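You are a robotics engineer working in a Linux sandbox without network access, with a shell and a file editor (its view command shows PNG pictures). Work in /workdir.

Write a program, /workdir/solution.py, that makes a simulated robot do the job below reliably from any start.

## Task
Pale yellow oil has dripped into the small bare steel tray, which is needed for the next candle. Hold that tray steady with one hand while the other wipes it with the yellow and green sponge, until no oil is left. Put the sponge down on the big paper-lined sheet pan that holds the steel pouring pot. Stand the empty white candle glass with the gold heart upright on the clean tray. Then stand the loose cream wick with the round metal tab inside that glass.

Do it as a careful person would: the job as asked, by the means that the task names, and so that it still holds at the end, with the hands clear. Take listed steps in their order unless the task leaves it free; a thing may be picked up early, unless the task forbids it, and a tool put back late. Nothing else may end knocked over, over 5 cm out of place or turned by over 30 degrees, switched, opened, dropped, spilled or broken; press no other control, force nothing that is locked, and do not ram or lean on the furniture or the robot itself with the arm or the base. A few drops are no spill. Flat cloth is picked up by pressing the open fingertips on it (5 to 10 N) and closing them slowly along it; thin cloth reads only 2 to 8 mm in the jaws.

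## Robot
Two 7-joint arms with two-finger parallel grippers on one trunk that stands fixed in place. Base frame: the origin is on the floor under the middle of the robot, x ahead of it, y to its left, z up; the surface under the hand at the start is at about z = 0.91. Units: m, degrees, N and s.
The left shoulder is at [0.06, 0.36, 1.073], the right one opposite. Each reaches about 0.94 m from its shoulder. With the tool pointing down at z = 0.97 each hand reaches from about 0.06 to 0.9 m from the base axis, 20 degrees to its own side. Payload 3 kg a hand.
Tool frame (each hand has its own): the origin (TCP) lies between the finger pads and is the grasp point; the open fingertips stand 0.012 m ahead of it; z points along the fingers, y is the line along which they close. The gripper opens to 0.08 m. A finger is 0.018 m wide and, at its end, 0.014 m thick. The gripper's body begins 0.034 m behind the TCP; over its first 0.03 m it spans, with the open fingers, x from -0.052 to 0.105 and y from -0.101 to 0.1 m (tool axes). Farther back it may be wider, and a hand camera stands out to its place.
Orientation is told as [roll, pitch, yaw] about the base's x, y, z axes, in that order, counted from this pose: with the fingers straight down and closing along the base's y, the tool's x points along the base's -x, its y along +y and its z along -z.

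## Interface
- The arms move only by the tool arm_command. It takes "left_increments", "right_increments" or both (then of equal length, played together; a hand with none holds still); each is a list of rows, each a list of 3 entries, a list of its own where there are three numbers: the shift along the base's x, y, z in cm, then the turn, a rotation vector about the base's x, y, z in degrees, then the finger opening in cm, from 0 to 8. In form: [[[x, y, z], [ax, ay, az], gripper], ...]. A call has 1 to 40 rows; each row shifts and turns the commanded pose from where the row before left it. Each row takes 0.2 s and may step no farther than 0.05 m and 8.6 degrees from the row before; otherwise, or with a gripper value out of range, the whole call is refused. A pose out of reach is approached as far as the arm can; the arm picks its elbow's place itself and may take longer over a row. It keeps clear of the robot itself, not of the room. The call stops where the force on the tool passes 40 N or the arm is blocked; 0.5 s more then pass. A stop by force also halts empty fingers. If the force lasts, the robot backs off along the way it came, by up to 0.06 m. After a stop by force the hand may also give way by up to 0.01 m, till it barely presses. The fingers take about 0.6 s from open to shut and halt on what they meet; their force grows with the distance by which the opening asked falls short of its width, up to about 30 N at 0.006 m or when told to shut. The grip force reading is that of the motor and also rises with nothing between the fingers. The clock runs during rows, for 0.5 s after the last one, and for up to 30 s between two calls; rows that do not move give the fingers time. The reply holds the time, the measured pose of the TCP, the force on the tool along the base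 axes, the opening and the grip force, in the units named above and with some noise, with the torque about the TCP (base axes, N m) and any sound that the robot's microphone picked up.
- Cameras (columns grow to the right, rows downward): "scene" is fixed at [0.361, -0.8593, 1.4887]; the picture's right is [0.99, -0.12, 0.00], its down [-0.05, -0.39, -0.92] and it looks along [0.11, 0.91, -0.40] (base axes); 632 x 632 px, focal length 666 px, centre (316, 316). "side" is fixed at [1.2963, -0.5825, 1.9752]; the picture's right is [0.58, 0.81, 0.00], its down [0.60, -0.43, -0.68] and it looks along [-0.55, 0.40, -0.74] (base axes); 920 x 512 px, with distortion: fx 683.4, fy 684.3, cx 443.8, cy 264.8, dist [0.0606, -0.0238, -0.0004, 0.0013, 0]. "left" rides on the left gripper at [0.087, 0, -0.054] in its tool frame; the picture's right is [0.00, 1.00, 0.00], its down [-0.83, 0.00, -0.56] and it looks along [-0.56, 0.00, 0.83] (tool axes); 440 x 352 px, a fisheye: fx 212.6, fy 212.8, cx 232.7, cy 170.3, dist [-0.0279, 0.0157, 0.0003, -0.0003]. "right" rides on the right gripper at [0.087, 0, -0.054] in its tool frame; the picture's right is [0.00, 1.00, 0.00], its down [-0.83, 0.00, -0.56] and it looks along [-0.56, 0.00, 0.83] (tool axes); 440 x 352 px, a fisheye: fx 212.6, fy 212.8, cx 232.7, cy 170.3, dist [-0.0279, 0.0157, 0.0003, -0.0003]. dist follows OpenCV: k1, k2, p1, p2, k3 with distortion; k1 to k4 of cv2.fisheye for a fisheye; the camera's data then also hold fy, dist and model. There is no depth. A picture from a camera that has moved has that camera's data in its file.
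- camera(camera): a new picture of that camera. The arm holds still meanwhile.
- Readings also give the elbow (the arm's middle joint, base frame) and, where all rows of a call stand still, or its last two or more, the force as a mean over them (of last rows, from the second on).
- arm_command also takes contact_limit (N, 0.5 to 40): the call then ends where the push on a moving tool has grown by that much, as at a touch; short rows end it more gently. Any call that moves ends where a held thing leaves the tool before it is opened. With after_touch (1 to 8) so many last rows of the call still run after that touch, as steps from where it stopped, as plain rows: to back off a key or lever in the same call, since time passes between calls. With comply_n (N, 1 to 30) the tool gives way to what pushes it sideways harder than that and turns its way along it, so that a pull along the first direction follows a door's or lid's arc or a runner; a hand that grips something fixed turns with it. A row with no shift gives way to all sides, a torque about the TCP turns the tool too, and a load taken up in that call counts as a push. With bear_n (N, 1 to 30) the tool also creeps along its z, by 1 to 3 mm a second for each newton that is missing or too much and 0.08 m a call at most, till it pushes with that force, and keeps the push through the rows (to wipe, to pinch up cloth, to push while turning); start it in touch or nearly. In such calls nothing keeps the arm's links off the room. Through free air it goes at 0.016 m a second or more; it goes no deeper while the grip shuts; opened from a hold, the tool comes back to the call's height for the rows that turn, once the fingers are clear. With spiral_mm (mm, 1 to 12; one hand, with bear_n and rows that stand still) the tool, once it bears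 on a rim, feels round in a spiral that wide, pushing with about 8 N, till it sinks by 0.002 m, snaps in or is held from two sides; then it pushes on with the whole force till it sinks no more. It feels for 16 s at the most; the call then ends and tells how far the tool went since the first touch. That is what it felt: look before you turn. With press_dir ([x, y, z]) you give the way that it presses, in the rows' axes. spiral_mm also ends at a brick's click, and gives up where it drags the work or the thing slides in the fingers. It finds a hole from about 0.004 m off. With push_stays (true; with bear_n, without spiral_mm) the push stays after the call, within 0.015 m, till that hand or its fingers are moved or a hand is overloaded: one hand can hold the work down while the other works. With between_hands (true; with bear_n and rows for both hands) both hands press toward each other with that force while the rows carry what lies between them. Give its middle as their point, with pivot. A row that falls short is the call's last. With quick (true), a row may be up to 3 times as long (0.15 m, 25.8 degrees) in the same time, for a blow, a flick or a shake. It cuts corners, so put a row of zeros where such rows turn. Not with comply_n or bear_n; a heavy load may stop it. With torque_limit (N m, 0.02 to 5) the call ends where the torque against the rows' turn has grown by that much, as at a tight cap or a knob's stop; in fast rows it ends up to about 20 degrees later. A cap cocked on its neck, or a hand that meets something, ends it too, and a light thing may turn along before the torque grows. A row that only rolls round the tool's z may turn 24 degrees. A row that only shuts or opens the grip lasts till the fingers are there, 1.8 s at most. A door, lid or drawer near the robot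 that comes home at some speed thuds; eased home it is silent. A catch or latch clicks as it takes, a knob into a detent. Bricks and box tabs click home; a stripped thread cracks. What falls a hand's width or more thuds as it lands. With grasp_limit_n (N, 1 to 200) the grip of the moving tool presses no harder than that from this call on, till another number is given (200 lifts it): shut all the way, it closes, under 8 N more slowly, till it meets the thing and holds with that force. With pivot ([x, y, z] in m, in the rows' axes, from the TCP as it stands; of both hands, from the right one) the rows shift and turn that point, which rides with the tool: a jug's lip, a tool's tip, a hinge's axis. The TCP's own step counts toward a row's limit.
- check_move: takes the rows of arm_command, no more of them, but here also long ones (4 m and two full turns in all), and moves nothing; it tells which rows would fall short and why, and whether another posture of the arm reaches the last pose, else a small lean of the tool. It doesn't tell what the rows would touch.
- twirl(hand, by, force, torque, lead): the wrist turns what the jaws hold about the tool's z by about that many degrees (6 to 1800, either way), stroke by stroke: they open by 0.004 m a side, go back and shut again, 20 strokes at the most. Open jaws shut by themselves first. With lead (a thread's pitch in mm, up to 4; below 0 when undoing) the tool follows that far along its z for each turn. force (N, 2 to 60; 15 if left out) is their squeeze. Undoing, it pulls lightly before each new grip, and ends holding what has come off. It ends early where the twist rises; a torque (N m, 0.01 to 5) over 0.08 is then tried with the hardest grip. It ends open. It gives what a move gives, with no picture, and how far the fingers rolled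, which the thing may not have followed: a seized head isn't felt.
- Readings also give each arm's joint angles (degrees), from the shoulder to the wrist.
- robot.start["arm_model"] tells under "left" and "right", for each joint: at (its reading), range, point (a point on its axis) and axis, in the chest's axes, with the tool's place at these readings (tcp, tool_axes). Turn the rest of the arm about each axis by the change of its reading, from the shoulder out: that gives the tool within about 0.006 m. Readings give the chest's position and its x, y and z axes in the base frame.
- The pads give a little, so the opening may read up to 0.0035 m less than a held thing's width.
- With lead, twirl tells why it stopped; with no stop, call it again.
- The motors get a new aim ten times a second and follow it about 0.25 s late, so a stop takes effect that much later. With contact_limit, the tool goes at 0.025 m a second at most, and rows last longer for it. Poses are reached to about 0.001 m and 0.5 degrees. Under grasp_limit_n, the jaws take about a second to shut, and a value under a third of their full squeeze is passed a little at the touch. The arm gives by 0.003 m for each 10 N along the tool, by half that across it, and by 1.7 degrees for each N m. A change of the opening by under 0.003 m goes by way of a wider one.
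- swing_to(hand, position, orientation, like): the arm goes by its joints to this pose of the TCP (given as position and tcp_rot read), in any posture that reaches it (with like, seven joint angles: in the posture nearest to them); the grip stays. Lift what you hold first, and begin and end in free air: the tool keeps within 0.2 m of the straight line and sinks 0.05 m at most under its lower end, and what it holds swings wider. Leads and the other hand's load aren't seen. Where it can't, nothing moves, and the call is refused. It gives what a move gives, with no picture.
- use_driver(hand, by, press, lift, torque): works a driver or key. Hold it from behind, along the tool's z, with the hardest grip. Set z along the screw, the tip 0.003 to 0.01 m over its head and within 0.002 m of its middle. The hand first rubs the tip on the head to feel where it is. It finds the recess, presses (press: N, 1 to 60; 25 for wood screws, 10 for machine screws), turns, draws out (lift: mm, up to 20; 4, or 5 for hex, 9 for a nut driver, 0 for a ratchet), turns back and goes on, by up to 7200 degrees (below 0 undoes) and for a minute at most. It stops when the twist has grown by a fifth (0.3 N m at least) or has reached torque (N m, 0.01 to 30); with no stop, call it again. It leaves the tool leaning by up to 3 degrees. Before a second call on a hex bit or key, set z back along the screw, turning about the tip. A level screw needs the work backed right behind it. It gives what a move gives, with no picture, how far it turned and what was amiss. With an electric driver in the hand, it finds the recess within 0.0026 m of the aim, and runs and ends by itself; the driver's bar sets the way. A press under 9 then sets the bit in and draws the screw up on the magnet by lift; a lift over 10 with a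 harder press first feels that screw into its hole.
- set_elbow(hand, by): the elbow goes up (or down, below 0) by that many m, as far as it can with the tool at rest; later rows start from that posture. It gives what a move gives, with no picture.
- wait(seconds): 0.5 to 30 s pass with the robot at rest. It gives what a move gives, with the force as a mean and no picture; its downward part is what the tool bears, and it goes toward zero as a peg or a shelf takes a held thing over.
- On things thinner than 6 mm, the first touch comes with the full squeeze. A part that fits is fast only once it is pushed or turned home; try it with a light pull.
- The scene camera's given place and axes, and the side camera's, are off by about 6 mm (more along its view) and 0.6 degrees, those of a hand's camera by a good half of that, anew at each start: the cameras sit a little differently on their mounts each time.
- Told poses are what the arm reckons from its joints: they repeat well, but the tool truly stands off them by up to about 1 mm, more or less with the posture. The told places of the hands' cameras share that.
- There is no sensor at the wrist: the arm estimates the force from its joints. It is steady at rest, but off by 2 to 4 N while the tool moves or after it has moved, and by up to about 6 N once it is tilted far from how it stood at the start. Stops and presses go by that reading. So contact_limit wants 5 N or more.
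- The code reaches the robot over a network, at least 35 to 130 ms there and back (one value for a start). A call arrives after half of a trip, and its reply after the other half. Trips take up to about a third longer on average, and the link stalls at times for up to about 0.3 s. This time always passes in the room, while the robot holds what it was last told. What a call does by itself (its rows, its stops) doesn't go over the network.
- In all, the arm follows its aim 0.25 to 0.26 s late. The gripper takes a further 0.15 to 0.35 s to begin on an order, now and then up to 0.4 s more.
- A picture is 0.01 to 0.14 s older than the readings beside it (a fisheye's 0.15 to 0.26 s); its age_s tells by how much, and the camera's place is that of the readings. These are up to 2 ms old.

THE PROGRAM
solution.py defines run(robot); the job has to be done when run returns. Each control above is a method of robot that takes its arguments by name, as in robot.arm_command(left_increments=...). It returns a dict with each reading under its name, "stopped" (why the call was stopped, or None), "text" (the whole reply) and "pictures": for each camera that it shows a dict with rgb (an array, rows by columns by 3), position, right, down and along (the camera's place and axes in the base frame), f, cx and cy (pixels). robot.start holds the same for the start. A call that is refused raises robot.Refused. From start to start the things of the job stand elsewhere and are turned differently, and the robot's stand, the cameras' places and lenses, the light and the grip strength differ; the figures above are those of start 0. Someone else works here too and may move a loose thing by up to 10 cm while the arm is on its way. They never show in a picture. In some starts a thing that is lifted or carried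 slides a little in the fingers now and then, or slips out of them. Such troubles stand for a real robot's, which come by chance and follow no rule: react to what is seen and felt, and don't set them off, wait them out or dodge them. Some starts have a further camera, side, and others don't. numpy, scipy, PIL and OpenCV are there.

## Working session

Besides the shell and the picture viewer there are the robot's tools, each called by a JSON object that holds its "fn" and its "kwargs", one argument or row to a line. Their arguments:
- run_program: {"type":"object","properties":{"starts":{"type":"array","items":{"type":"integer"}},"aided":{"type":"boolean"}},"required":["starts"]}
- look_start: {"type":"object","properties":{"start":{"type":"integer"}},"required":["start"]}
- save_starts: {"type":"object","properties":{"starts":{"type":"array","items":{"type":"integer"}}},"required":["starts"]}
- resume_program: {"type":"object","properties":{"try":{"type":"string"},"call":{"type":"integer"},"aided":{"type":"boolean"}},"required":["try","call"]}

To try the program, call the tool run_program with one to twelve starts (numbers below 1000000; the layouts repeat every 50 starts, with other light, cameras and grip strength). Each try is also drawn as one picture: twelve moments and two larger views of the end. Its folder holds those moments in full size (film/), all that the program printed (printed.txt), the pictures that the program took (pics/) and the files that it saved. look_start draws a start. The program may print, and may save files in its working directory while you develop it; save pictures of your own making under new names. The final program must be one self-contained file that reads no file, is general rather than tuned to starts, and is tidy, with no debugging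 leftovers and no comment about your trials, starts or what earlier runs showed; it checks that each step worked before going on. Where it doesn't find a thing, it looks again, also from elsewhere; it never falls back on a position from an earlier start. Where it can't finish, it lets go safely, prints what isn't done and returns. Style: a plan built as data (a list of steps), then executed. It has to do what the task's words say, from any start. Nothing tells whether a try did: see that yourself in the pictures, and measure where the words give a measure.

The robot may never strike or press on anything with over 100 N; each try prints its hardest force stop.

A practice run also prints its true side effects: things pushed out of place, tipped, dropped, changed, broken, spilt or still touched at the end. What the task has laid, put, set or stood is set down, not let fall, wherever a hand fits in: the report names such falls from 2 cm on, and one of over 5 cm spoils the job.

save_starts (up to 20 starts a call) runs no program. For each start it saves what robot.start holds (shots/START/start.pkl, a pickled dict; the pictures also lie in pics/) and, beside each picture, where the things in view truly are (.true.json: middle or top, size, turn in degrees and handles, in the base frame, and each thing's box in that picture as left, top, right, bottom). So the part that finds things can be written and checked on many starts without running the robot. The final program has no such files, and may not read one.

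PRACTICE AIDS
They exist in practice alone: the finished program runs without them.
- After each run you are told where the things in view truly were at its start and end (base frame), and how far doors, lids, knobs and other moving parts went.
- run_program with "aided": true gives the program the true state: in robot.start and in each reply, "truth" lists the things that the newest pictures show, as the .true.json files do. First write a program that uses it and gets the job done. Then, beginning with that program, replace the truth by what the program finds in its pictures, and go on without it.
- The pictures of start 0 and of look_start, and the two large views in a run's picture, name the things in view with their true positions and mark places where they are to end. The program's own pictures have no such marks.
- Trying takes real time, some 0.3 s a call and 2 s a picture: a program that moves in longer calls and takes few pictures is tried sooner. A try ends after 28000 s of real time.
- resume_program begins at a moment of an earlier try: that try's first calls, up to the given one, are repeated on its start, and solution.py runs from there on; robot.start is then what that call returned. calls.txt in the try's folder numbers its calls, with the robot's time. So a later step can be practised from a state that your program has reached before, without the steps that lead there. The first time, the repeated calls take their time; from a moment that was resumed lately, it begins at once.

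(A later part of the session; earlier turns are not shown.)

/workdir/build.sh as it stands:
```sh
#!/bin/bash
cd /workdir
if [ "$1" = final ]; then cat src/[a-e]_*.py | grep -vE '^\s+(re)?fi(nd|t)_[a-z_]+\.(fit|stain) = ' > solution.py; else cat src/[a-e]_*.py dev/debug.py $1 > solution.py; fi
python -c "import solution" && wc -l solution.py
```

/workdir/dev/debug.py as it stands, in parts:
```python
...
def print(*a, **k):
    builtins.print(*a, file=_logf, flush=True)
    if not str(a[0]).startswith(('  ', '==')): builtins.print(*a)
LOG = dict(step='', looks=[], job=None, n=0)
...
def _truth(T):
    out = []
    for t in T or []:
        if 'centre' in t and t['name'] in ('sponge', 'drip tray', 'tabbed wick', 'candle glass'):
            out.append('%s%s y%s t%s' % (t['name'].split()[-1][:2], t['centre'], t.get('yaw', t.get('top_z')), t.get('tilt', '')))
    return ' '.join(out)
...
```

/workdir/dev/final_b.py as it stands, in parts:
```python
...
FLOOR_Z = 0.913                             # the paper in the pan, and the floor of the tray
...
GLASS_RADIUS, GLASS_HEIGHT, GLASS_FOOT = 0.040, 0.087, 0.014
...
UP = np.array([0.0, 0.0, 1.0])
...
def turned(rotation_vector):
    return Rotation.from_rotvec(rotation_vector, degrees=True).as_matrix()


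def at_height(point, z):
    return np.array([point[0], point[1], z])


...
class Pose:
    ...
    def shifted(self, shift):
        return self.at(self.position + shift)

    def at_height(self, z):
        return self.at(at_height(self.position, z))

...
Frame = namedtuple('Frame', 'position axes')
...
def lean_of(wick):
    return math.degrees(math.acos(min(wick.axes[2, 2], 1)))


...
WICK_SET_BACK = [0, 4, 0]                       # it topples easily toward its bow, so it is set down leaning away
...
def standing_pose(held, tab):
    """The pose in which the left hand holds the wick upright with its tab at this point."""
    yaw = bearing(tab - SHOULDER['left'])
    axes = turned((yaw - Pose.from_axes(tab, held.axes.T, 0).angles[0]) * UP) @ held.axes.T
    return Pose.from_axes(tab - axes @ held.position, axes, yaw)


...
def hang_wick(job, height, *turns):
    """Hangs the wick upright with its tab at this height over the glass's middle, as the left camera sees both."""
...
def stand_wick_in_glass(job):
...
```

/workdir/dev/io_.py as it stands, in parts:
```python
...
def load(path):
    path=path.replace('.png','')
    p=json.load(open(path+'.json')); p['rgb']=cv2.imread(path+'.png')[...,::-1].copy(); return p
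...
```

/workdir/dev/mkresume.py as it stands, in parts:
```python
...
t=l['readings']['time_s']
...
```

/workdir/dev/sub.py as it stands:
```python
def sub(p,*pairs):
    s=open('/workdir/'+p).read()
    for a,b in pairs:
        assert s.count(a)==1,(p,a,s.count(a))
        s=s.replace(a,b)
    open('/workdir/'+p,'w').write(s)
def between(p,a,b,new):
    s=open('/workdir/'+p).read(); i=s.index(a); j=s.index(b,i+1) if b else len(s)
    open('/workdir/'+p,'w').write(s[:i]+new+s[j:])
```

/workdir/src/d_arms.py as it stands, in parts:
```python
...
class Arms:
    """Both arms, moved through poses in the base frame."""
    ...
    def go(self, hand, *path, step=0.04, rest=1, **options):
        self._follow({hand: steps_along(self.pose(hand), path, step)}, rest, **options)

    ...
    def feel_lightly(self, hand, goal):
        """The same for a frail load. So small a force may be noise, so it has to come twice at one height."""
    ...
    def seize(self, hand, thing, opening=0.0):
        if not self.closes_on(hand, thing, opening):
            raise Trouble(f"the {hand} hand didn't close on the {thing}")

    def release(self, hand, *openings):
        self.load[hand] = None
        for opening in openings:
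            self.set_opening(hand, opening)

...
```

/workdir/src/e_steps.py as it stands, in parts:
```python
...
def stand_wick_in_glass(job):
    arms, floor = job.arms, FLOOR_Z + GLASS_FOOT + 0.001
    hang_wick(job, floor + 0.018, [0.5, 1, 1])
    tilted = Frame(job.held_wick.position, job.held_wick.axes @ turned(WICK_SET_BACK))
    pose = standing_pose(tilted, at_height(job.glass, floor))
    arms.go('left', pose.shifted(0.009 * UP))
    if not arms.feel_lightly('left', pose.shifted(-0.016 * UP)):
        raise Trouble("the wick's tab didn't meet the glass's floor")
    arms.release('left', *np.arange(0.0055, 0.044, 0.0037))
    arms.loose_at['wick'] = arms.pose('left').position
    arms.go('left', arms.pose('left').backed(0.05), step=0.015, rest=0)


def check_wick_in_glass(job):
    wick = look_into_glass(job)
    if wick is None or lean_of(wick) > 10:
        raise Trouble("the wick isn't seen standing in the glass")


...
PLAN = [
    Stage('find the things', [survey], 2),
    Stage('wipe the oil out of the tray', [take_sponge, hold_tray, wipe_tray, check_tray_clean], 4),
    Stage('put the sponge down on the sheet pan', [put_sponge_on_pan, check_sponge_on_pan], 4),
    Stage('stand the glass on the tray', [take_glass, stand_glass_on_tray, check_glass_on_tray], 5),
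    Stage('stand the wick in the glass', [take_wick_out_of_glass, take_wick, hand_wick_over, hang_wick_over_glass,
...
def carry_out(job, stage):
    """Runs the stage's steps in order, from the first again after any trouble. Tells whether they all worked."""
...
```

```bash
cd /workdir; for s in 80 84 103; do grep -A60 "== hand_wick_over" runs/055_start$s/log.txt | grep -v " r n" | sed -E 's/ q \[[^]]*\]//; s/sp\[.* wi/wi/; s/, /,/g' | cut -c1-175 | grep -v "n0 " | sed -n '1,/put_back/p'; echo; done | head -90; cat runs/055_start80/calls.txt | tail -32 | cut -c1-120 | head -20
```

```text
== hand_wick_over t=98.6 wi[0.846,-0.078,0.967] y-89.0 t93 gl[0.818,0.093,0.956] y-91.0 t0
    102.2 l n12 [0.4986,0.0455,1.2108] [-104.0,-52.0,12.0] e0.9 F [0.1,1.7,2.2] w 0.04 0.1   
    103.6 l n3 [0.5496,0.0034,1.1568] [-104.0,-52.0,12.0] e0.8 F [-0.1,1.3,1.8] w 0.04 0.0   
    105.2 l n3 [0.4504,0.0097,1.1446] [-104.0,-52.0,12.0] e0.4 F [0.2,1.0,2.6] w 0.04 0.1   
  > refit_wick [18,19] z[0.123,0.778,0.616] fit [0.42,-1.48,3.03,-5.81,-0.1,-2.01,1.86]  T[([0.486,-0.081,1.082],52)]
    107.5 l n6 [0.4983,-0.0324,1.1207] [-100.0,-52.0,11.0] e0.5 F [-0.5,1.3,1.4] w 0.04 0.1   
== hang_wick_over_glass t=111.4 wi[0.494,-0.082,1.082] y-10.0 t53 gl[0.818,0.093,0.956] y-91.0 t0
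    114.8 l n13 [0.5391,0.0523,1.1603] [-34.0,0.0,11.0] e0.4 F [-2.5,0.6,0.7] w 0.0017 44.3   
    116.6 l n5 [0.5382,0.1319,1.1601] [-26.0,-0.0,10.0] e0.7 F [-0.7,-0.7,0.7] w 0.0017 43.7   
  > refit_wick [20] z[-0.037,-0.069,0.997] fit [0.43,-1.66,1.68,-5.69,0.03,-4.66,-0.03]  T[([0.54,0.133,1.097],4)]
  > find_glass [20] [0.527,0.116] fit [0.85,-0.38] 
    117.9 l n1 [0.5307,0.1235,1.1598] [-27.0,0.0,5.0] e0.5 F [-0.5,0.0,1.0] w 0.0017 44.1   
  > refit_wick [21] z[0.007,0.004,1.0] fit [0.52,-2.08,2.52,-5.2,0.12,0.2,0.48]  T[([0.53,0.12,1.097],1)]
  > find_glass [21] [0.5253,0.1166] fit [0.86,-0.33] 
  > refit_wick [22] z[-0.003,0.011,1.0] fit [0.39,4.38,-0.36,0.16,-0.7,0.05,-8.39]  T[([0.53,0.12,1.097],1)]
== stand_wick_in_glass t=121.5 wi[0.53,0.12,1.097] y55.0 t1 gl[0.818,0.093,0.956] y-91.0 t0
    123.3 l n5 [0.5301,0.1232,1.0806] [-28.0,0.0,6.0] e0.4 F [-1.0,1.2,2.5] w 0.0017 43.5   
  > refit_wick [23] z[-0.01,0.007,1.0] fit [0.53,-1.68,3.11,-6.72,-0.44,0.13,0.22]  T[([0.53,0.121,1.017],0)]
  > find_glass [23] [0.528,0.1168] fit [0.86,-0.38] 
    124.6 l n1 [0.5272,0.1154,1.0728] [-27.0,0.0,10.0] e0.6 F [-2.3,0.5,0.2] w 0.0017 44.2   
    126.3 l n26 [0.527,0.1155,1.0688] [-27.0,1.0,10.0] e21.6 F [-1.5,1.1,0.6] w 0.0017 43.8 ['contact_limit'] stopped in row 6 (left hand): touch,as far along as the tool got 
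    127.5 l n3 [0.527,0.1153,1.0732] [-27.0,0.0,10.0] e0.4 F [-0.7,0.2,2.0] w 0.0017 44.1   
    129.3 l n26 [0.5266,0.1155,1.0687] [-27.0,1.0,10.0] e21.5 F [-1.5,0.3,3.6] w 0.0017 43.7 ['contact_limit'] stopped in row 6 (left hand): touch,as far along as the tool got
    144.4 l n4 [0.5233,0.1076,1.1178] [-27.0,1.0,10.0] e1.0 F [-1.7,0.5,1.4] w 0.042 0.2   
== check_wick_in_glass t=144.4 wi[0.541,0.14,1.005] y55.0 t7 gl[0.818,0.093,0.956] y-91.0 t0
    147.5 l n2 [0.5209,0.0696,1.1254] [-28.0,0.0,-0.0] e0.6 F [-0.7,0.1,0.4] w 0.042 0.0   
    149.1 l n3 [0.5623,0.1503,1.1245] [-27.0,0.0,0.0] e0.7 F [-2.2,0.4,1.8] w 0.042 0.0   
  > find_glass [24,25] [0.5267,0.115] fit [0.81,-0.32] 
  > find_wick_in_glass [24,25] tab[0.5293,0.128,0.931] z[0.1,0.11,0.99] x[0.49,0.86,-0.14] mid[0.5389,0.1396,1.0051] fit [0.32,0.43] 
== put_back t=149.1 wi[0.541,0.14,1.005] y55.0 t7 gl[0.818,0.093,0.956] y-91.0 t0

== hand_wick_over t=99.3 wi[0.798,-0.082,0.968] y-91.0 t93 gl[0.768,0.093,0.956] y-91.0 t0
    102.9 l n12 [0.4979,0.046,1.2118] [-104.0,-52.0,12.0] e1.6 F [-0.6,-4.1,2.7] w 0.0396 0.0   
    104.3 l n3 [0.5497,0.0027,1.1563] [-104.0,-52.0,12.0] e0.9 F [2.1,-3.9,2.1] w 0.0396 0.0   
    105.7 l n3 [0.4511,0.0101,1.1449] [-104.0,-52.0,12.0] e0.7 F [2.3,-4.4,3.9] w 0.0396 0.0   
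  > refit_wick [19,20] z[0.125,0.779,0.615] fit [0.4,5.47,3.56,-1.41,0.14,-1.48,2.18]  T[([0.488,-0.076,1.086],52)]
    108.0 l n6 [0.4986,-0.0326,1.1209] [-100.0,-52.0,11.0] e0.5 F [2.8,-4.2,2.5] w 0.0396 0.1   
== hang_wick_over_glass t=111.7 wi[0.487,-0.076,1.086] y-9.0 t52 gl[0.768,0.093,0.956] y-91.0 t0
    115.0 l n13 [0.4945,0.0797,1.1601] [-34.0,-0.0,11.0] e0.6 F [-0.4,-0.2,0.5] w 0.0016 35.8   
    116.8 l n5 [0.4927,0.1608,1.1598] [-26.0,0.0,10.0] e0.5 F [-0.2,0.2,0.7] w 0.0016 35.9   
  > refit_wick [21] z[-0.005,0.006,1.0] fit [0.55,4.05,1.66,-2.1,-0.41,-0.29,1.12]  T[([0.491,0.156,1.103],1)]
  > find_glass [21] [0.4879,0.1591] fit [0.82,-0.57] 
  > refit_wick [22] z[-0.005,0.006,1.0] fit [0.46,0.83,-3.37,2.59,0.02,0.03,3.0]  T[([0.492,0.157,1.103],1)]
== stand_wick_in_glass t=120.2 wi[0.492,0.156,1.103] y67.0 t1 gl[0.768,0.093,0.956] y-91.0 t0
    122.0 l n5 [0.4904,0.1667,1.0813] [-25.0,0.0,10.0] e0.5 F [0.3,-0.2,2.1] w 0.0016 36.1   
  > refit_wick [23] z[-0.004,0.004,1.0] fit [0.53,4.04,0.79,-3.66,-0.14,-0.11,0.13]  T[([0.489,0.162,1.024],1)]
  > find_glass [23] [0.4903,0.1579] fit [0.86,-0.57] 
    123.3 l n1 [0.4897,0.156,1.0718] [-25.0,1.0,14.0] e0.8 F [0.3,1.4,1.7] w 0.0016 36.2   
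    125.7 l n25 [0.4899,0.156,1.065] [-25.0,1.0,14.0] e17.8 F [0.7,1.3,0.4] w 0.0016 36.1 ['contact_limit'] stopped in row 9 (left hand): touch,as far along as the tool got 
    126.8 l n3 [0.4899,0.156,1.0697] [-25.0,1.0,14.0] e0.7 F [-0.3,-0.4,0.0] w 0.0016 35.9   
    128.7 l n23 [0.4901,0.1558,1.0647] [-25.0,1.0,14.0] e17.5 F [0.9,0.1,2.0] w 0.0016 35.7 ['contact_limit'] stopped in row 7 (left hand): touch,as far along as the tool got 
    143.5 l n4 [0.4852,0.1444,1.1133] [-25.0,1.0,14.0] e0.4 F [0.2,0.2,0.3] w 0.0424 0.1   
== check_wick_in_glass t=143.5 wi[0.491,0.16,1.005] y67.0 t0 gl[0.768,0.093,0.956] y-91.0 t0
    146.6 l n2 [0.4851,0.1108,1.1253] [-25.0,0.0,-0.0] e0.5 F [0.7,-1.0,0.5] w 0.0424 0.1   
    148.1 l n3 [0.5225,0.1931,1.1247] [-25.0,0.0,-0.0] e1.0 F [0.5,-1.0,1.0] w 0.0424 0.0   
  > find_glass [24,25] [0.489,0.1588] fit [0.79,-0.61] 
  > find_wick_in_glass [24,25] tab[0.4898,0.1608,0.928] z[0.0,0.0,1.0] x[0.35,0.94,0.0] mid[0.4912,0.1645,1.0035] fit [0.53,0.26] 
== put_back t=148.1 wi[0.491,0.16,1.005] y67.0 t0 gl[0.768,0.093,0.956] y-91.0 t0

== hand_wick_over t=114.6 wi[0.8,-0.08,0.97] y-90.0 t93 gl[0.768,0.093,0.956] y-91.0 t0
    118.2 l n12 [0.4987,0.0466,1.2107] [-103.0,-52.0,12.0] e0.6 F [0.1,1.9,0.4] w 0.0398 0.0   
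    119.7 l n3 [0.55,0.0032,1.1569] [-104.0,-52.0,12.0] e0.7 F [1.9,2.9,1.2] w 0.0398 0.0   
    121.2 l n3 [0.4506,0.0099,1.1453] [-104.0,-52.0,12.0] e0.9 F [0.6,1.6,1.0] w 0.0398 0.1   
  > refit_wick [18,19] z[0.149,0.778,0.61] fit [0.38,-0.34,-2.79,-2.11,-0.37,-0.6,1.44]  T[([0.485,-0.076,1.085],52)]
    123.8 l n7 [0.5009,-0.0329,1.1202] [-102.0,-52.0,11.0] e0.8 F [0.9,2.4,0.4] w 0.0398 0.0   
== hang_wick_over_glass t=127.7 wi[0.49,-0.077,1.085] y-10.0 t52 gl[0.768,0.093,0.956] y-91.0 t0
    130.9 l n12 [0.4633,0.062,1.1599] [-37.0,0.0,11.0] e0.3 F [-0.1,-0.6,-0.6] w 0.0017 21.5   
    132.8 l n5 [0.4611,0.1425,1.16] [-30.0,0.0,10.0] e1.0 F [-0.2,0.6,0.0] w 0.0017 20.6   
  > refit_wick [20] z[-0.012,-0.003,1.0] fit [0.47,-1.92,-1.76,-2.76,-0.62,-0.65,0.36]  T[([0.46,0.14,1.103],1)]
  > find_glass [20] [0.4517,0.1258] fit [0.78,-0.76] 
  > refit_wick [21] z[0.009,-0.012,1.0] fit [0.42,4.96,-5.4,0.81,1.33,0.08,5.86]  T[([0.46,0.14,1.103],1)]
== stand_wick_in_glass t=136.5 wi[0.46,0.14,1.103] y64.0 t1 gl[0.768,0.093,0.956] y-91.0 t0
    138.3 l n5 [0.455,0.1331,1.0809] [-31.0,-1.0,10.0] e0.1 F [1.0,-1.5,0.2] w 0.0017 21.0   
  > refit_wick [22] z[0.0,0.007,1.0] fit [0.55,-1.72,-3.67,-4.23,-0.28,0.19,0.17]  T[([0.454,0.13,1.024],2)]
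  > find_glass [22] [0.4544,0.1265] fit [0.84,-0.66] 
    139.7 l n1 [0.4543,0.125,1.0723] [-31.0,-0.0,14.0] e0.5 F [0.8,0.6,0.8] w 0.0017 20.5   
    142.7 l n26 [0.454,0.1255,1.062] [-31.0,-0.0,14.0] e14.8 F [1.2,-0.2,0.4] w 0.0017 20.7 ['contact_limit'] stopped in row 12 (left hand): touch,as far along as the tool got
    143.9 l n3 [0.4543,0.1252,1.0658] [-31.0,-0.0,14.0] e0.5 F [0.5,0.3,0.7] w 0.0017 20.9   
    145.8 l n19 [0.4546,0.1248,1.0616] [-31.0,-0.0,14.0] e14.4 F [0.7,-0.4,0.8] w 0.0017 21.1 ['contact_limit'] stopped in row 6 (left hand): touch,as far along as the tool go
    161.3 l n4 [0.448,0.1152,1.1097] [-31.0,0.0,14.0] e1.2 F [0.7,-1.0,-1.1] w 0.0428 0.1   
== check_wick_in_glass t=161.3 wi[0.456,0.13,1.005] y63.0 t0 gl[0.768,0.093,0.956] y-91.0 t0
    164.3 l n2 [0.4448,0.0796,1.1253] [-31.0,-0.0,0.0] e0.7 F [0.8,-0.1,0.8] w 0.0428 0.1   
    165.9 l n3 [0.4904,0.1578,1.1247] [-31.0,-0.0,0.0] e0.4 F [0.5,1.0,1.4] w 0.0428 0.1   
  > find_glass [23,24] [0.452,0.1247] fit [0.79,-0.45] 
  > find_wick_in_glass [23,24] tab[0.4566,0.1231,0.928] z[0.0,0.0,1.0] x[0.38,0.93,0.0] mid[0.4581,0.1268,1.0035] fit [0.51,0.27] 
== put_back t=165.9 wi[0.456,0.13,1.005] y63.0 t0 gl[0.768,0.093,0.956] y-91.0 t0

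72 111.4 s arm_command
73 114.8 s arm_command
74 116.6 s arm_command
75 116.6 s camera
76 117.9 s arm_command
77 118.0 s camera
78 119.9 s arm_command
79 120.0 s camera
80 121.5 s arm_command
81 123.3 s arm_command
82 123.3 s camera
83 124.6 s arm_command
84 126.3 s arm_command
85 127.5 s arm_command
86 129.3 s arm_command
87 130.6 s arm_command
88 131.9 s arm_command
89 133.1 s arm_command
90 134.4 s arm_command
91 135.6 s arm_command
```

```bash
cd /workdir; cat dev/mkresume.py; cat dev/x_lean.py; cat dev/x_tol.py | head -40
```

```text
"""mkresume.py RUN LOOK BODYFILE : builds solution.py that starts from the state at that look; prints the call number."""
from lib import *
import subprocess
run,k,body=sys.argv[1],int(sys.argv[2]),sys.argv[3]
l=looks(run)[k]
def lit(x):
    if x is None: return 'None'
    if isinstance(x,tuple): return 'Frame(%s, %s)'%(lit(x[0]),lit(x[1]))
    return 'np.array(%r)'%np.asarray(x).tolist()
src='''
def resumed(robot):
    robot.start['pictures'] = {h: robot.camera(camera=h)['pictures'][h] for h in HANDS}
    job = Job(robot)
    job.arms.white = {%s}
    job.arms.load, job.arms.opening = %r, %r
%s
    return job
'''%(', '.join('%r: %s'%(h,lit(w)) for h,w in l['white'].items()),l['load'],l['opening'],'\n'.join('    job.%s = %s'%(n,lit(x)) for n,x in l['job'].items()))
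open('/tmp/extra.py','w').write(src+open(body).read()+'\n_run0 = lambda robot: body(resumed(robot))\n')
subprocess.run(['/workdir/build.sh','/tmp/extra.py'])
t=l['readings']['time_s']
print([c for c in open(f'/workdir/runs/{run}/calls.txt').read().split('\n') if f' {t:.1f} s' in c], l['step'])
def body(job):
    arms = job.arms
    for k, az in enumerate((20, 140, 250)):
        if k:
            take_wick_out_of_glass(job)
            arms.travel('left', standing_pose(job.held_wick, at_height(job.glass, 1.025) - [0, 0.08, 0]), step=0.025)
            hang_wick(job, 1.025)
        p = standing_pose(job.held_wick, at_height(job.glass, 0.934))
        arms.go('left', p, step=0.018)
        R = turned(14 * heading(az + 90)); tab = at_height(job.glass, 0.934)
        arms.go('left', Pose.from_axes(tab + R @ (p.position - tab), R @ p.axes, p.angles[0]), step=0.01)
        arms.release('left', 0.07)
        arms.loose_at['wick'] = arms.pose('left').position
        arms.go('left', arms.pose('left').backed(0.06), step=0.015, rest=5)
        print('lean test', az, carry_out(job, PLAN[-1]), _truth(arms.readings.get('truth')))
def body(job):
    global WICK_SET_BACK
    arms = job.arms
    arms.go('left', arms.pose('left').shifted(0.1 * UP))
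    for k, b in enumerate(([0, 3, 0], [0, 1, 0], [0, 6, 0], [3, 3, 0], [-3, 3, 0], [0, 3, 0], [-4, 5, 0], [0, 0, 0], [0, 4, 0], [4, 1.5, 0])):
        WICK_SET_BACK = b
        if k: take_wick_out_of_glass(job)
        stand_wick_in_glass(job)
        arms.go('left', rest=6); r = arms.robot.camera(camera='left')
        print('tol test', b, [(t['centre'], t['tilt']) for t in r.get('truth') if t['name'] == 'tabbed wick'])
```

```bash
cd /workdir/dev; cat > x_set.py <<'E'
def tw(job, tag):
    r = job.arms.readings
    print('T', tag, r['left_position'], r['left_wrist_force'], r['left_grip_width'], [(t['centre'], t['tilt'], t['yaw'], t['foot_top_z']) for t in r.get('truth') or [] if t['name'] == 'tabbed wick'])
_send1 = Arms._send
def _send(self, tracks, **o):
    try: return _send1(self, tracks, **o)
    finally: tw(LOG['job'], list(o)[:1])
Arms._send = _send
def body(job):
    stand_wick_in_glass(job)
E
python mkresume.py 055_start80 23 x_set.py
```

```text
1559 solution.py
['81 123.3 s arm_command', '82 123.3 s camera'] stand_wick_in_glass
```

{"fn": "resume_program", "kwargs": {
  "try": "055_start80",
  "call": 82,
  "aided": true
}}

```text
start 80: the program ran to its end; ended at 146 s after 20 calls; force stops 0; side effects: none; picture: runs/060_start80/film.png
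truly, at the start (base frame, m): sponge middle [0.488, -0.162, 0.926]; drip tray middle [0.533, 0.122, 0.915], turned -8.0 degrees; front sheet pan top [0.835, -0.074, 0.912], turned -91.0 degrees; candle glass middle [0.816, -0.009, 0.956], turned -91.0 degrees; drip tray top [0.533, 0.125, 0.912], turned -8.0 degrees; tabbed wick middle [0.849, -0.077, 0.918], turned -91.0 degrees; curled label strip middle [0.732, 0.031, 0.927], turned -91.0 degrees
truly, at the end (base frame, m): sponge middle [0.741, -0.14, 0.929]; drip tray middle [0.533, 0.122, 0.915], turned -8.0 degrees; front sheet pan top [0.835, -0.074, 0.912], turned -91.0 degrees; candle glass middle [0.529, 0.117, 0.957], turned -83.0 degrees; drip tray top [0.533, 0.124, 0.912], turned -8.0 degrees; tabbed wick middle [0.536, 0.129, 1.005], turned 55.0 degrees; curled label strip middle [0.732, 0.031, 0.927], turned -91.0 degrees; candle glass middle [0.818, 0.093, 0.956], turned -91.0 degrees; sheet pan middle [0.835, -0.074, 0.923], turned -91.0 degrees; stirring stick middle [0.838, -0.193, 0.914], turned -2.0 degrees; parchment liner middle [0.844, -0.074, 0.914], its own corners [[0.691, 0.137, 0.913], [0.685, -0.281, 0.913], [0.989, -0.263, 0.932], [0.993, 0.111, 0.931]], 100% lying open; stirring stick middle [0.84, -0.244, 0.914], turned -3.0 degrees; pouring pot middle [0.919, 0.03, 0.972], turned 89.0 degrees; beaker middle [0.934, -0.186, 0.947], turned 95.0 degrees; kitchen scale tare button middle [0.694, 0.465, 0.929], slid to -0.0 (shut 0.0, open 0.002); beaker middle [0.938, -0.243, 0.947], turned 95.0 degrees
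truly, parts that move: label drawer slides from 0 (shut) to 300 (open) mm: 0 at the start, 0 to 0 on the way, 0 at the end; tool drawer slides from 0 (shut) to 300 (open) mm: 0 at the start, 0 to 0 on the way, 0 at the end; kitchen scale tare button slides from 0 (shut) to 2 (open) mm: -0 at the start, -0 to -0 on the way, -0 at the end
T [] [0.5303, 0.1232, 1.0809] [-1.9, 0.9, 1.2] 0.0017 [([0.529, 0.121, 1.018], 0, 55.0, [0.941, 1.094])]
T [] [0.527, 0.1146, 1.0723] [-1.3, 1.2, 0.9] 0.0017 [([0.528, 0.115, 1.009], 3, 55.0, [0.932, 1.086])]
T ['contact_limit'] [0.5271, 0.1148, 1.0686] [-0.8, 0.2, 2.5] 0.0017 [([0.528, 0.115, 1.005], 3, 55.0, [0.928, 1.082])]
T [] [0.527, 0.1148, 1.0721] [-1.7, 0.5, 2.5] 0.0017 [([0.528, 0.115, 1.009], 3, 55.0, [0.932, 1.086])]
T ['contact_limit'] [0.5272, 0.1145, 1.0686] [-2.5, 1.1, 2.3] 0.0017 [([0.528, 0.115, 1.005], 3, 55.0, [0.928, 1.082])]
T [] [0.5271, 0.1145, 1.069] [-2.6, 1.3, 3.1] 0.0056 [([0.531, 0.12, 1.005], 9, 55.0, [0.928, 1.083])]
T [] [0.5271, 0.1145, 1.0689] [-3.2, 0.9, 2.2] 0.0092 [([0.531, 0.12, 1.006], 8, 55.0, [0.928, 1.083])]
T [] [0.5271, 0.1145, 1.0689] [-3.3, 0.8, 2.2] 0.0132 [([0.531, 0.121, 1.006], 7, 55.0, [0.928, 1.083])]
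T [] [0.5271, 0.1145, 1.0689] [-3.0, 0.9, 2.0] 0.0162 [([0.532, 0.122, 1.006], 6, 55.0, [0.928, 1.083])]
T [] [0.5271, 0.1145, 1.0689] [-3.1, 0.9, 1.9] 0.0202 [([0.532, 0.123, 1.006], 5, 55.0, [0.928, 1.083])]
T [] [0.5271, 0.1145, 1.0689] [-3.2, 0.7, 1.9] 0.0241 [([0.533, 0.125, 1.006], 4, 55.0, [0.928, 1.083])]
T [] [0.5271, 0.1145, 1.0689] [-3.1, 0.9, 1.7] 0.0283 [([0.533, 0.126, 1.005], 3, 55.0, [0.928, 1.083])]
T [] [0.5271, 0.1145, 1.0689] [-3.0, 0.9, 1.7] 0.0311 [([0.534, 0.126, 1.005], 3, 55.0, [0.928, 1.082])]
T [] [0.5271, 0.1145, 1.0689] [-3.2, 0.9, 1.9] 0.0353 [([0.535, 0.127, 1.005], 2, 55.0, [0.928, 1.082])]
T [] [0.5271, 0.1145, 1.0689] [-2.9, 0.9, 1.8] 0.0392 [([0.535, 0.128, 1.005], 1, 55.0, [0.928, 1.082])]
T [] [0.5271, 0.1145, 1.0689] [-3.0, 0.8, 1.7] 0.0423 [([0.536, 0.129, 1.005], 0, 55.0, [0.928, 1.081])]
T [] [0.5236, 0.1071, 1.1174] [-0.5, -2.0, 1.7] 0.0423 [([0.536, 0.129, 1.005], 0, 55.0, [0.928, 1.081])]
END t 146.0
```

```bash
cd /workdir/dev; cat > x_set.py <<'E'
def tw(job, tag):
    r = job.arms.readings
    print('T', tag, r['left_position'][2], r['left_wrist_force'][2], r['left_grip_width'], [(t['centre'], t['tilt'], t['foot_top_z'][0]) for t in r.get('truth') or [] if t['name'] == 'tabbed wick'])
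def body(job):
    arms, floor = job.arms, FLOOR_Z + GLASS_FOOT + 0.001
    hang_wick(job, floor + 0.018, [0.5, 1, 1])
    tilted = Frame(job.held_wick.position, job.held_wick.axes @ turned(WICK_SET_BACK))
    pose = standing_pose(tilted, at_height(job.glass, floor))
    arms.go('left', pose.shifted(0.009 * UP))
    for lift in (0.001, 0.0005, 0.001, 0.0015, 0.0, 0.0):
        arms.feel_lightly('left', pose.shifted(-0.016 * UP)); tw(job, 'touch')
        if lift: arms.go('left', arms.pose('left').shifted(lift * UP)); tw(job, lift)
        arms.release('left', 0.0055); tw(job, 'open')
        arms.seize('left', 'wick')
        arms.go('left', pose.shifted(0.011 * UP))
E
python mkresume.py 055_start80 23 x_set.py
```

```text
1564 solution.py
['81 123.3 s arm_command', '82 123.3 s camera'] stand_wick_in_glass
```

{"fn": "resume_program", "kwargs": {
  "try": "055_start80",
  "call": 82,
  "aided": true
}}

```text
start 80: the program ran to its end; ended at 182 s after 45 calls; force stops 0; side effects: wick a1 is still touched; picture: runs/061_start80/film.png
truly, at the start (base frame, m): sponge middle [0.488, -0.162, 0.926]; drip tray middle [0.533, 0.122, 0.915], turned -8.0 degrees; front sheet pan top [0.835, -0.074, 0.912], turned -91.0 degrees; candle glass middle [0.816, -0.009, 0.956], turned -91.0 degrees; drip tray top [0.533, 0.125, 0.912], turned -8.0 degrees; tabbed wick middle [0.849, -0.077, 0.918], turned -91.0 degrees; curled label strip middle [0.732, 0.031, 0.927], turned -91.0 degrees
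truly, at the end (base frame, m): sponge middle [0.741, -0.14, 0.929]; drip tray middle [0.533, 0.122, 0.915], turned -8.0 degrees; front sheet pan top [0.835, -0.074, 0.912], turned -91.0 degrees; candle glass middle [0.531, 0.118, 0.957], turned -83.0 degrees; drip tray top [0.533, 0.124, 0.912], turned -8.0 degrees; tabbed wick middle [0.524, 0.112, 1.01], turned 52.0 degrees; curled label strip middle [0.732, 0.031, 0.927], turned -91.0 degrees; candle glass middle [0.818, 0.093, 0.956], turned -91.0 degrees; sheet pan middle [0.835, -0.074, 0.923], turned -91.0 degrees; stirring stick middle [0.838, -0.193, 0.914], turned -2.0 degrees; parchment liner middle [0.844, -0.074, 0.914], its own corners [[0.691, 0.137, 0.913], [0.685, -0.281, 0.913], [0.989, -0.263, 0.932], [0.993, 0.111, 0.931]], 100% lying open; stirring stick middle [0.84, -0.244, 0.914], turned -3.0 degrees; kitchen scale tare button middle [0.694, 0.465, 0.929], slid to -0.0 (shut 0.0, open 0.002); pouring pot middle [0.919, 0.03, 0.972], turned 89.0 degrees; beaker middle [0.934, -0.186, 0.947], turned 95.0 degrees; beaker middle [0.938, -0.243, 0.947], turned 95.0 degrees
truly, parts that move: kitchen scale tare button slides from 0 (shut) to 2 (open) mm: -0 at the start, -0 to -0 on the way, -0 at the end
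T touch 1.0685 2.1 0.0017 [([0.528, 0.117, 1.005], 4, 0.928)]
T 0.001 1.0697 1.7 0.0017 [([0.528, 0.117, 1.007], 4, 0.929)]
T open 1.0697 1.7 0.0053 [([0.53, 0.12, 1.006], 8, 0.928)]
T touch 1.0684 0.3 0.0017 [([0.526, 0.111, 1.005], 1, 0.928)]
T 0.0005 1.0682 1.1 0.0014 [([0.526, 0.111, 1.004], 1, 0.928)]
T open 1.0683 0.8 0.005 [([0.526, 0.111, 1.005], 1, 0.928)]
T touch 1.0677 2.3 0.0014 [([0.525, 0.112, 1.004], 1, 0.928)]
T 0.001 1.0689 2.2 0.0017 [([0.525, 0.112, 1.005], 1, 0.929)]
T open 1.0689 2.1 0.005 [([0.525, 0.111, 1.005], 1, 0.928)]
T touch 1.0686 1.7 0.0014 [([0.525, 0.112, 1.005], 1, 0.928)]
T 0.0015 1.0698 1.6 0.0017 [([0.525, 0.112, 1.006], 1, 0.929)]
T open 1.0698 1.4 0.005 [([0.524, 0.111, 1.005], 1, 0.928)]
T touch 1.0696 1.6 0.0014 [([0.525, 0.112, 1.004], 1, 0.928)]
T open 1.0696 1.3 0.005 [([0.525, 0.111, 1.005], 1, 0.928)]
T touch 1.0689 1.1 0.0014 [([0.525, 0.112, 1.005], 1, 0.928)]
T open 1.0689 1.1 0.005 [([0.524, 0.112, 1.005], 1, 0.928)]
END t 182.3
```

```bash
cd /workdir/dev; cat > x_set.py <<'E'
def tw(job, tag):
    r = job.arms.readings
    print('T', tag, r['left_position'][2], r['left_finger_force'], r['left_grip_width'], [(t['centre'], t['tilt'], t['foot_top_z'][0]) for t in r.get('truth') or [] if t['name'] == 'tabbed wick'])
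def body(job):
    arms, floor = job.arms, FLOOR_Z + GLASS_FOOT + 0.001
    hang_wick(job, floor + 0.018, [0.5, 1, 1])
    tilted = Frame(job.held_wick.position, job.held_wick.axes @ turned(WICK_SET_BACK))
    pose = standing_pose(tilted, at_height(job.glass, floor))
    arms.go('left', pose.shifted(0.009 * UP))
    arms.feel_lightly('left', pose.shifted(-0.016 * UP)); tw(job, 'touch')
    arms.load['left'] = None
    for n in (15, 6, 2.5, 1):
        arms._send({'left': [arms.pose('left')] * 3}, grasp_limit_n=n); tw(job, n)
    for o in (0.0055, 0.0092, 0.013):
        arms.release('left', o); tw(job, 'open')
E
python mkresume.py 055_start80 23 x_set.py
```

```text
1564 solution.py
['81 123.3 s arm_command', '82 123.3 s camera'] stand_wick_in_glass
```

{"fn": "resume_program", "kwargs": {
  "try": "055_start80",
  "call": 82,
  "aided": true
}}

```text
start 80: the program ran to its end; ended at 141 s after 15 calls; force stops 0; side effects: wick a1 is still touched; picture: runs/062_start80/film.png
truly, at the start (base frame, m): sponge middle [0.488, -0.162, 0.926]; drip tray middle [0.533, 0.122, 0.915], turned -8.0 degrees; front sheet pan top [0.835, -0.074, 0.912], turned -91.0 degrees; candle glass middle [0.816, -0.009, 0.956], turned -91.0 degrees; drip tray top [0.533, 0.125, 0.912], turned -8.0 degrees; tabbed wick middle [0.849, -0.077, 0.918], turned -91.0 degrees; curled label strip middle [0.732, 0.031, 0.927], turned -91.0 degrees
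truly, at the end (base frame, m): sponge middle [0.741, -0.14, 0.929]; drip tray middle [0.533, 0.122, 0.915], turned -8.0 degrees; front sheet pan top [0.835, -0.074, 0.912], turned -91.0 degrees; candle glass middle [0.529, 0.117, 0.957], turned -83.0 degrees; drip tray top [0.533, 0.124, 0.912], turned -8.0 degrees; tabbed wick middle [0.53, 0.122, 1.006], turned 54.0 degrees; curled label strip middle [0.732, 0.031, 0.927], turned -91.0 degrees; candle glass middle [0.818, 0.093, 0.956], turned -91.0 degrees; sheet pan middle [0.835, -0.074, 0.923], turned -91.0 degrees; stirring stick middle [0.838, -0.193, 0.914], turned -2.0 degrees; parchment liner middle [0.844, -0.074, 0.914], its own corners [[0.691, 0.137, 0.913], [0.685, -0.281, 0.913], [0.989, -0.263, 0.932], [0.993, 0.111, 0.931]], 100% lying open; stirring stick middle [0.84, -0.244, 0.914], turned -3.0 degrees; kitchen scale tare button middle [0.694, 0.465, 0.929], slid to -0.0 (shut 0.0, open 0.002); pouring pot middle [0.919, 0.03, 0.972], turned 89.0 degrees; beaker middle [0.934, -0.186, 0.947], turned 95.0 degrees; beaker middle [0.938, -0.243, 0.947], turned 95.0 degrees
truly, parts that move: kitchen scale tare button slides from 0 (shut) to 2 (open) mm: -0 at the start, -0 to -0 on the way, -0 at the end
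T touch 1.0686 43.9 0.0017 [([0.528, 0.115, 1.005], 3, 0.928)]
T 15 1.0686 15.0 0.0022 [([0.529, 0.117, 1.005], 5, 0.928)]
T 6 1.0686 5.5 0.0025 [([0.53, 0.118, 1.006], 6, 0.928)]
T 2.5 1.0686 5.0 0.0028 [([0.53, 0.118, 1.006], 6, 0.928)]
T 1 1.0687 3.7 0.0028 [([0.53, 0.118, 1.006], 6, 0.928)]
T open 1.0687 0.6 0.0056 [([0.528, 0.12, 1.006], 8, 0.928)]
T open 1.0687 0.1 0.009 [([0.529, 0.121, 1.006], 7, 0.928)]
T open 1.0687 0.1 0.0132 [([0.53, 0.122, 1.006], 7, 0.928)]
END t 140.8
```

```bash
cd /workdir/dev; python - <<'E'
from sub import sub
sub('src/e_steps.py',("np.arange(0.0055, 0.044, 0.0037))\n","np.arange(0.0055, 0.058, 0.0037))      # slowly, as the wick leans on a finger till it stands\n"),("lean_of(wick) > 10:","lean_of(wick) > 5:"))
E
grep -n "np.arange(0.0055" ../src/e_steps.py | awk '{print length($0)}'
cat > x_set.py <<'E'
def body(job):
    stand_wick_in_glass(job)
    print('T', _truth(job.arms.readings.get('truth')))
    check_wick_in_glass(job)
    print('T', _truth(job.arms.readings.get('truth')))
    print(carry_out(job, PLAN[-1]))
    print('T', _truth(job.arms.readings.get('truth')))
E
python mkresume.py 055_start80 23 x_set.py
```

```text
123
1556 solution.py
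['81 123.3 s arm_command', '82 123.3 s camera'] stand_wick_in_glass
```

{"fn": "resume_program", "kwargs": {
  "try": "055_start80",
  "call": 82,
  "aided": true
}}

```text
start 80: the program ran to its end; ended at 220 s after 72 calls; force stops 0; side effects: none; picture: runs/063_start80/film.png
truly, at the start (base frame, m): sponge middle [0.488, -0.162, 0.926]; drip tray middle [0.533, 0.122, 0.915], turned -8.0 degrees; front sheet pan top [0.835, -0.074, 0.912], turned -91.0 degrees; candle glass middle [0.816, -0.009, 0.956], turned -91.0 degrees; drip tray top [0.533, 0.125, 0.912], turned -8.0 degrees; tabbed wick middle [0.849, -0.077, 0.918], turned -91.0 degrees; curled label strip middle [0.732, 0.031, 0.927], turned -91.0 degrees
truly, at the end (base frame, m): sponge middle [0.741, -0.14, 0.929]; drip tray middle [0.533, 0.122, 0.915], turned -8.0 degrees; front sheet pan top [0.835, -0.074, 0.912], turned -91.0 degrees; candle glass middle [0.529, 0.116, 0.957], turned -83.0 degrees; drip tray top [0.533, 0.124, 0.912], turned -8.0 degrees; tabbed wick middle [0.53, 0.114, 1.005], turned 59.0 degrees; curled label strip middle [0.732, 0.031, 0.927], turned -91.0 degrees; candle glass middle [0.818, 0.093, 0.956], turned -91.0 degrees; label drawer middle [0.587, 0.28, 0.829], slid to 0.0 (shut 0.0, open 0.3); kitchen scale tare button middle [0.694, 0.465, 0.929], slid to -0.0 (shut 0.0, open 0.002); pouring pot middle [0.919, 0.03, 0.972], turned 89.0 degrees; sheet pan middle [0.835, -0.074, 0.923], turned -91.0 degrees; parchment liner middle [0.844, -0.074, 0.914], its own corners [[0.691, 0.137, 0.913], [0.685, -0.281, 0.913], [0.989, -0.263, 0.932], [0.993, 0.111, 0.931]], 100% lying open; tool drawer middle [0.587, -0.48, 0.829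], slid to 0.0 (shut 0.0, open 0.3)
truly, parts that move: kitchen scale tare button slides from 0 (shut) to 2 (open) mm: -0 at the start, -0 to -0 on the way, -0 at the end; label drawer slides from 0 (shut) to 300 (open) mm: 0 at the start, 0 to 0 on the way, 0 at the end; tool drawer slides from 0 (shut) to 300 (open) mm: 0 at the start, 0 to 0 on the way, 0 at the end
T sp[0.741, -0.14, 0.929] y0.945 t tr[0.533, 0.122, 0.915] y-8.0 t0 gl[0.529, 0.116, 0.957] y-83.0 t0 wi[0.537, 0.131, 1.005] y55.0 t0 gl[0.818, 0.093, 0.956] y-91.0 t0
T sp[0.741, -0.14, 0.929] y0.945 t tr[0.533, 0.122, 0.915] y-8.0 t0 gl[0.529, 0.116, 0.957] y-83.0 t0 wi[0.537, 0.131, 1.005] y55.0 t0 gl[0.818, 0.093, 0.956] y-91.0 t0
True
T sp[0.741, -0.14, 0.929] y0.945 t tr[0.533, 0.122, 0.915] y-8.0 t0 gl[0.529, 0.116, 0.957] y-83.0 t0 wi[0.53, 0.114, 1.005] y59.0 t0 gl[0.818, 0.093, 0.956] y-91.0 t0
END t 219.9
```

```bash
cd /workdir/dev; python - <<'E'
from sub import sub
sub('src/e_steps.py',("np.arange(0.0055, 0.058, 0.0037))      # slowly, as the wick leans on a finger till it stands\n","np.arange(0.0055, 0.058, 0.0037))      # the wick leans on a finger until it stands\n"))
E
cd ..; ./build.sh
```

```text
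1534 solution.py
```

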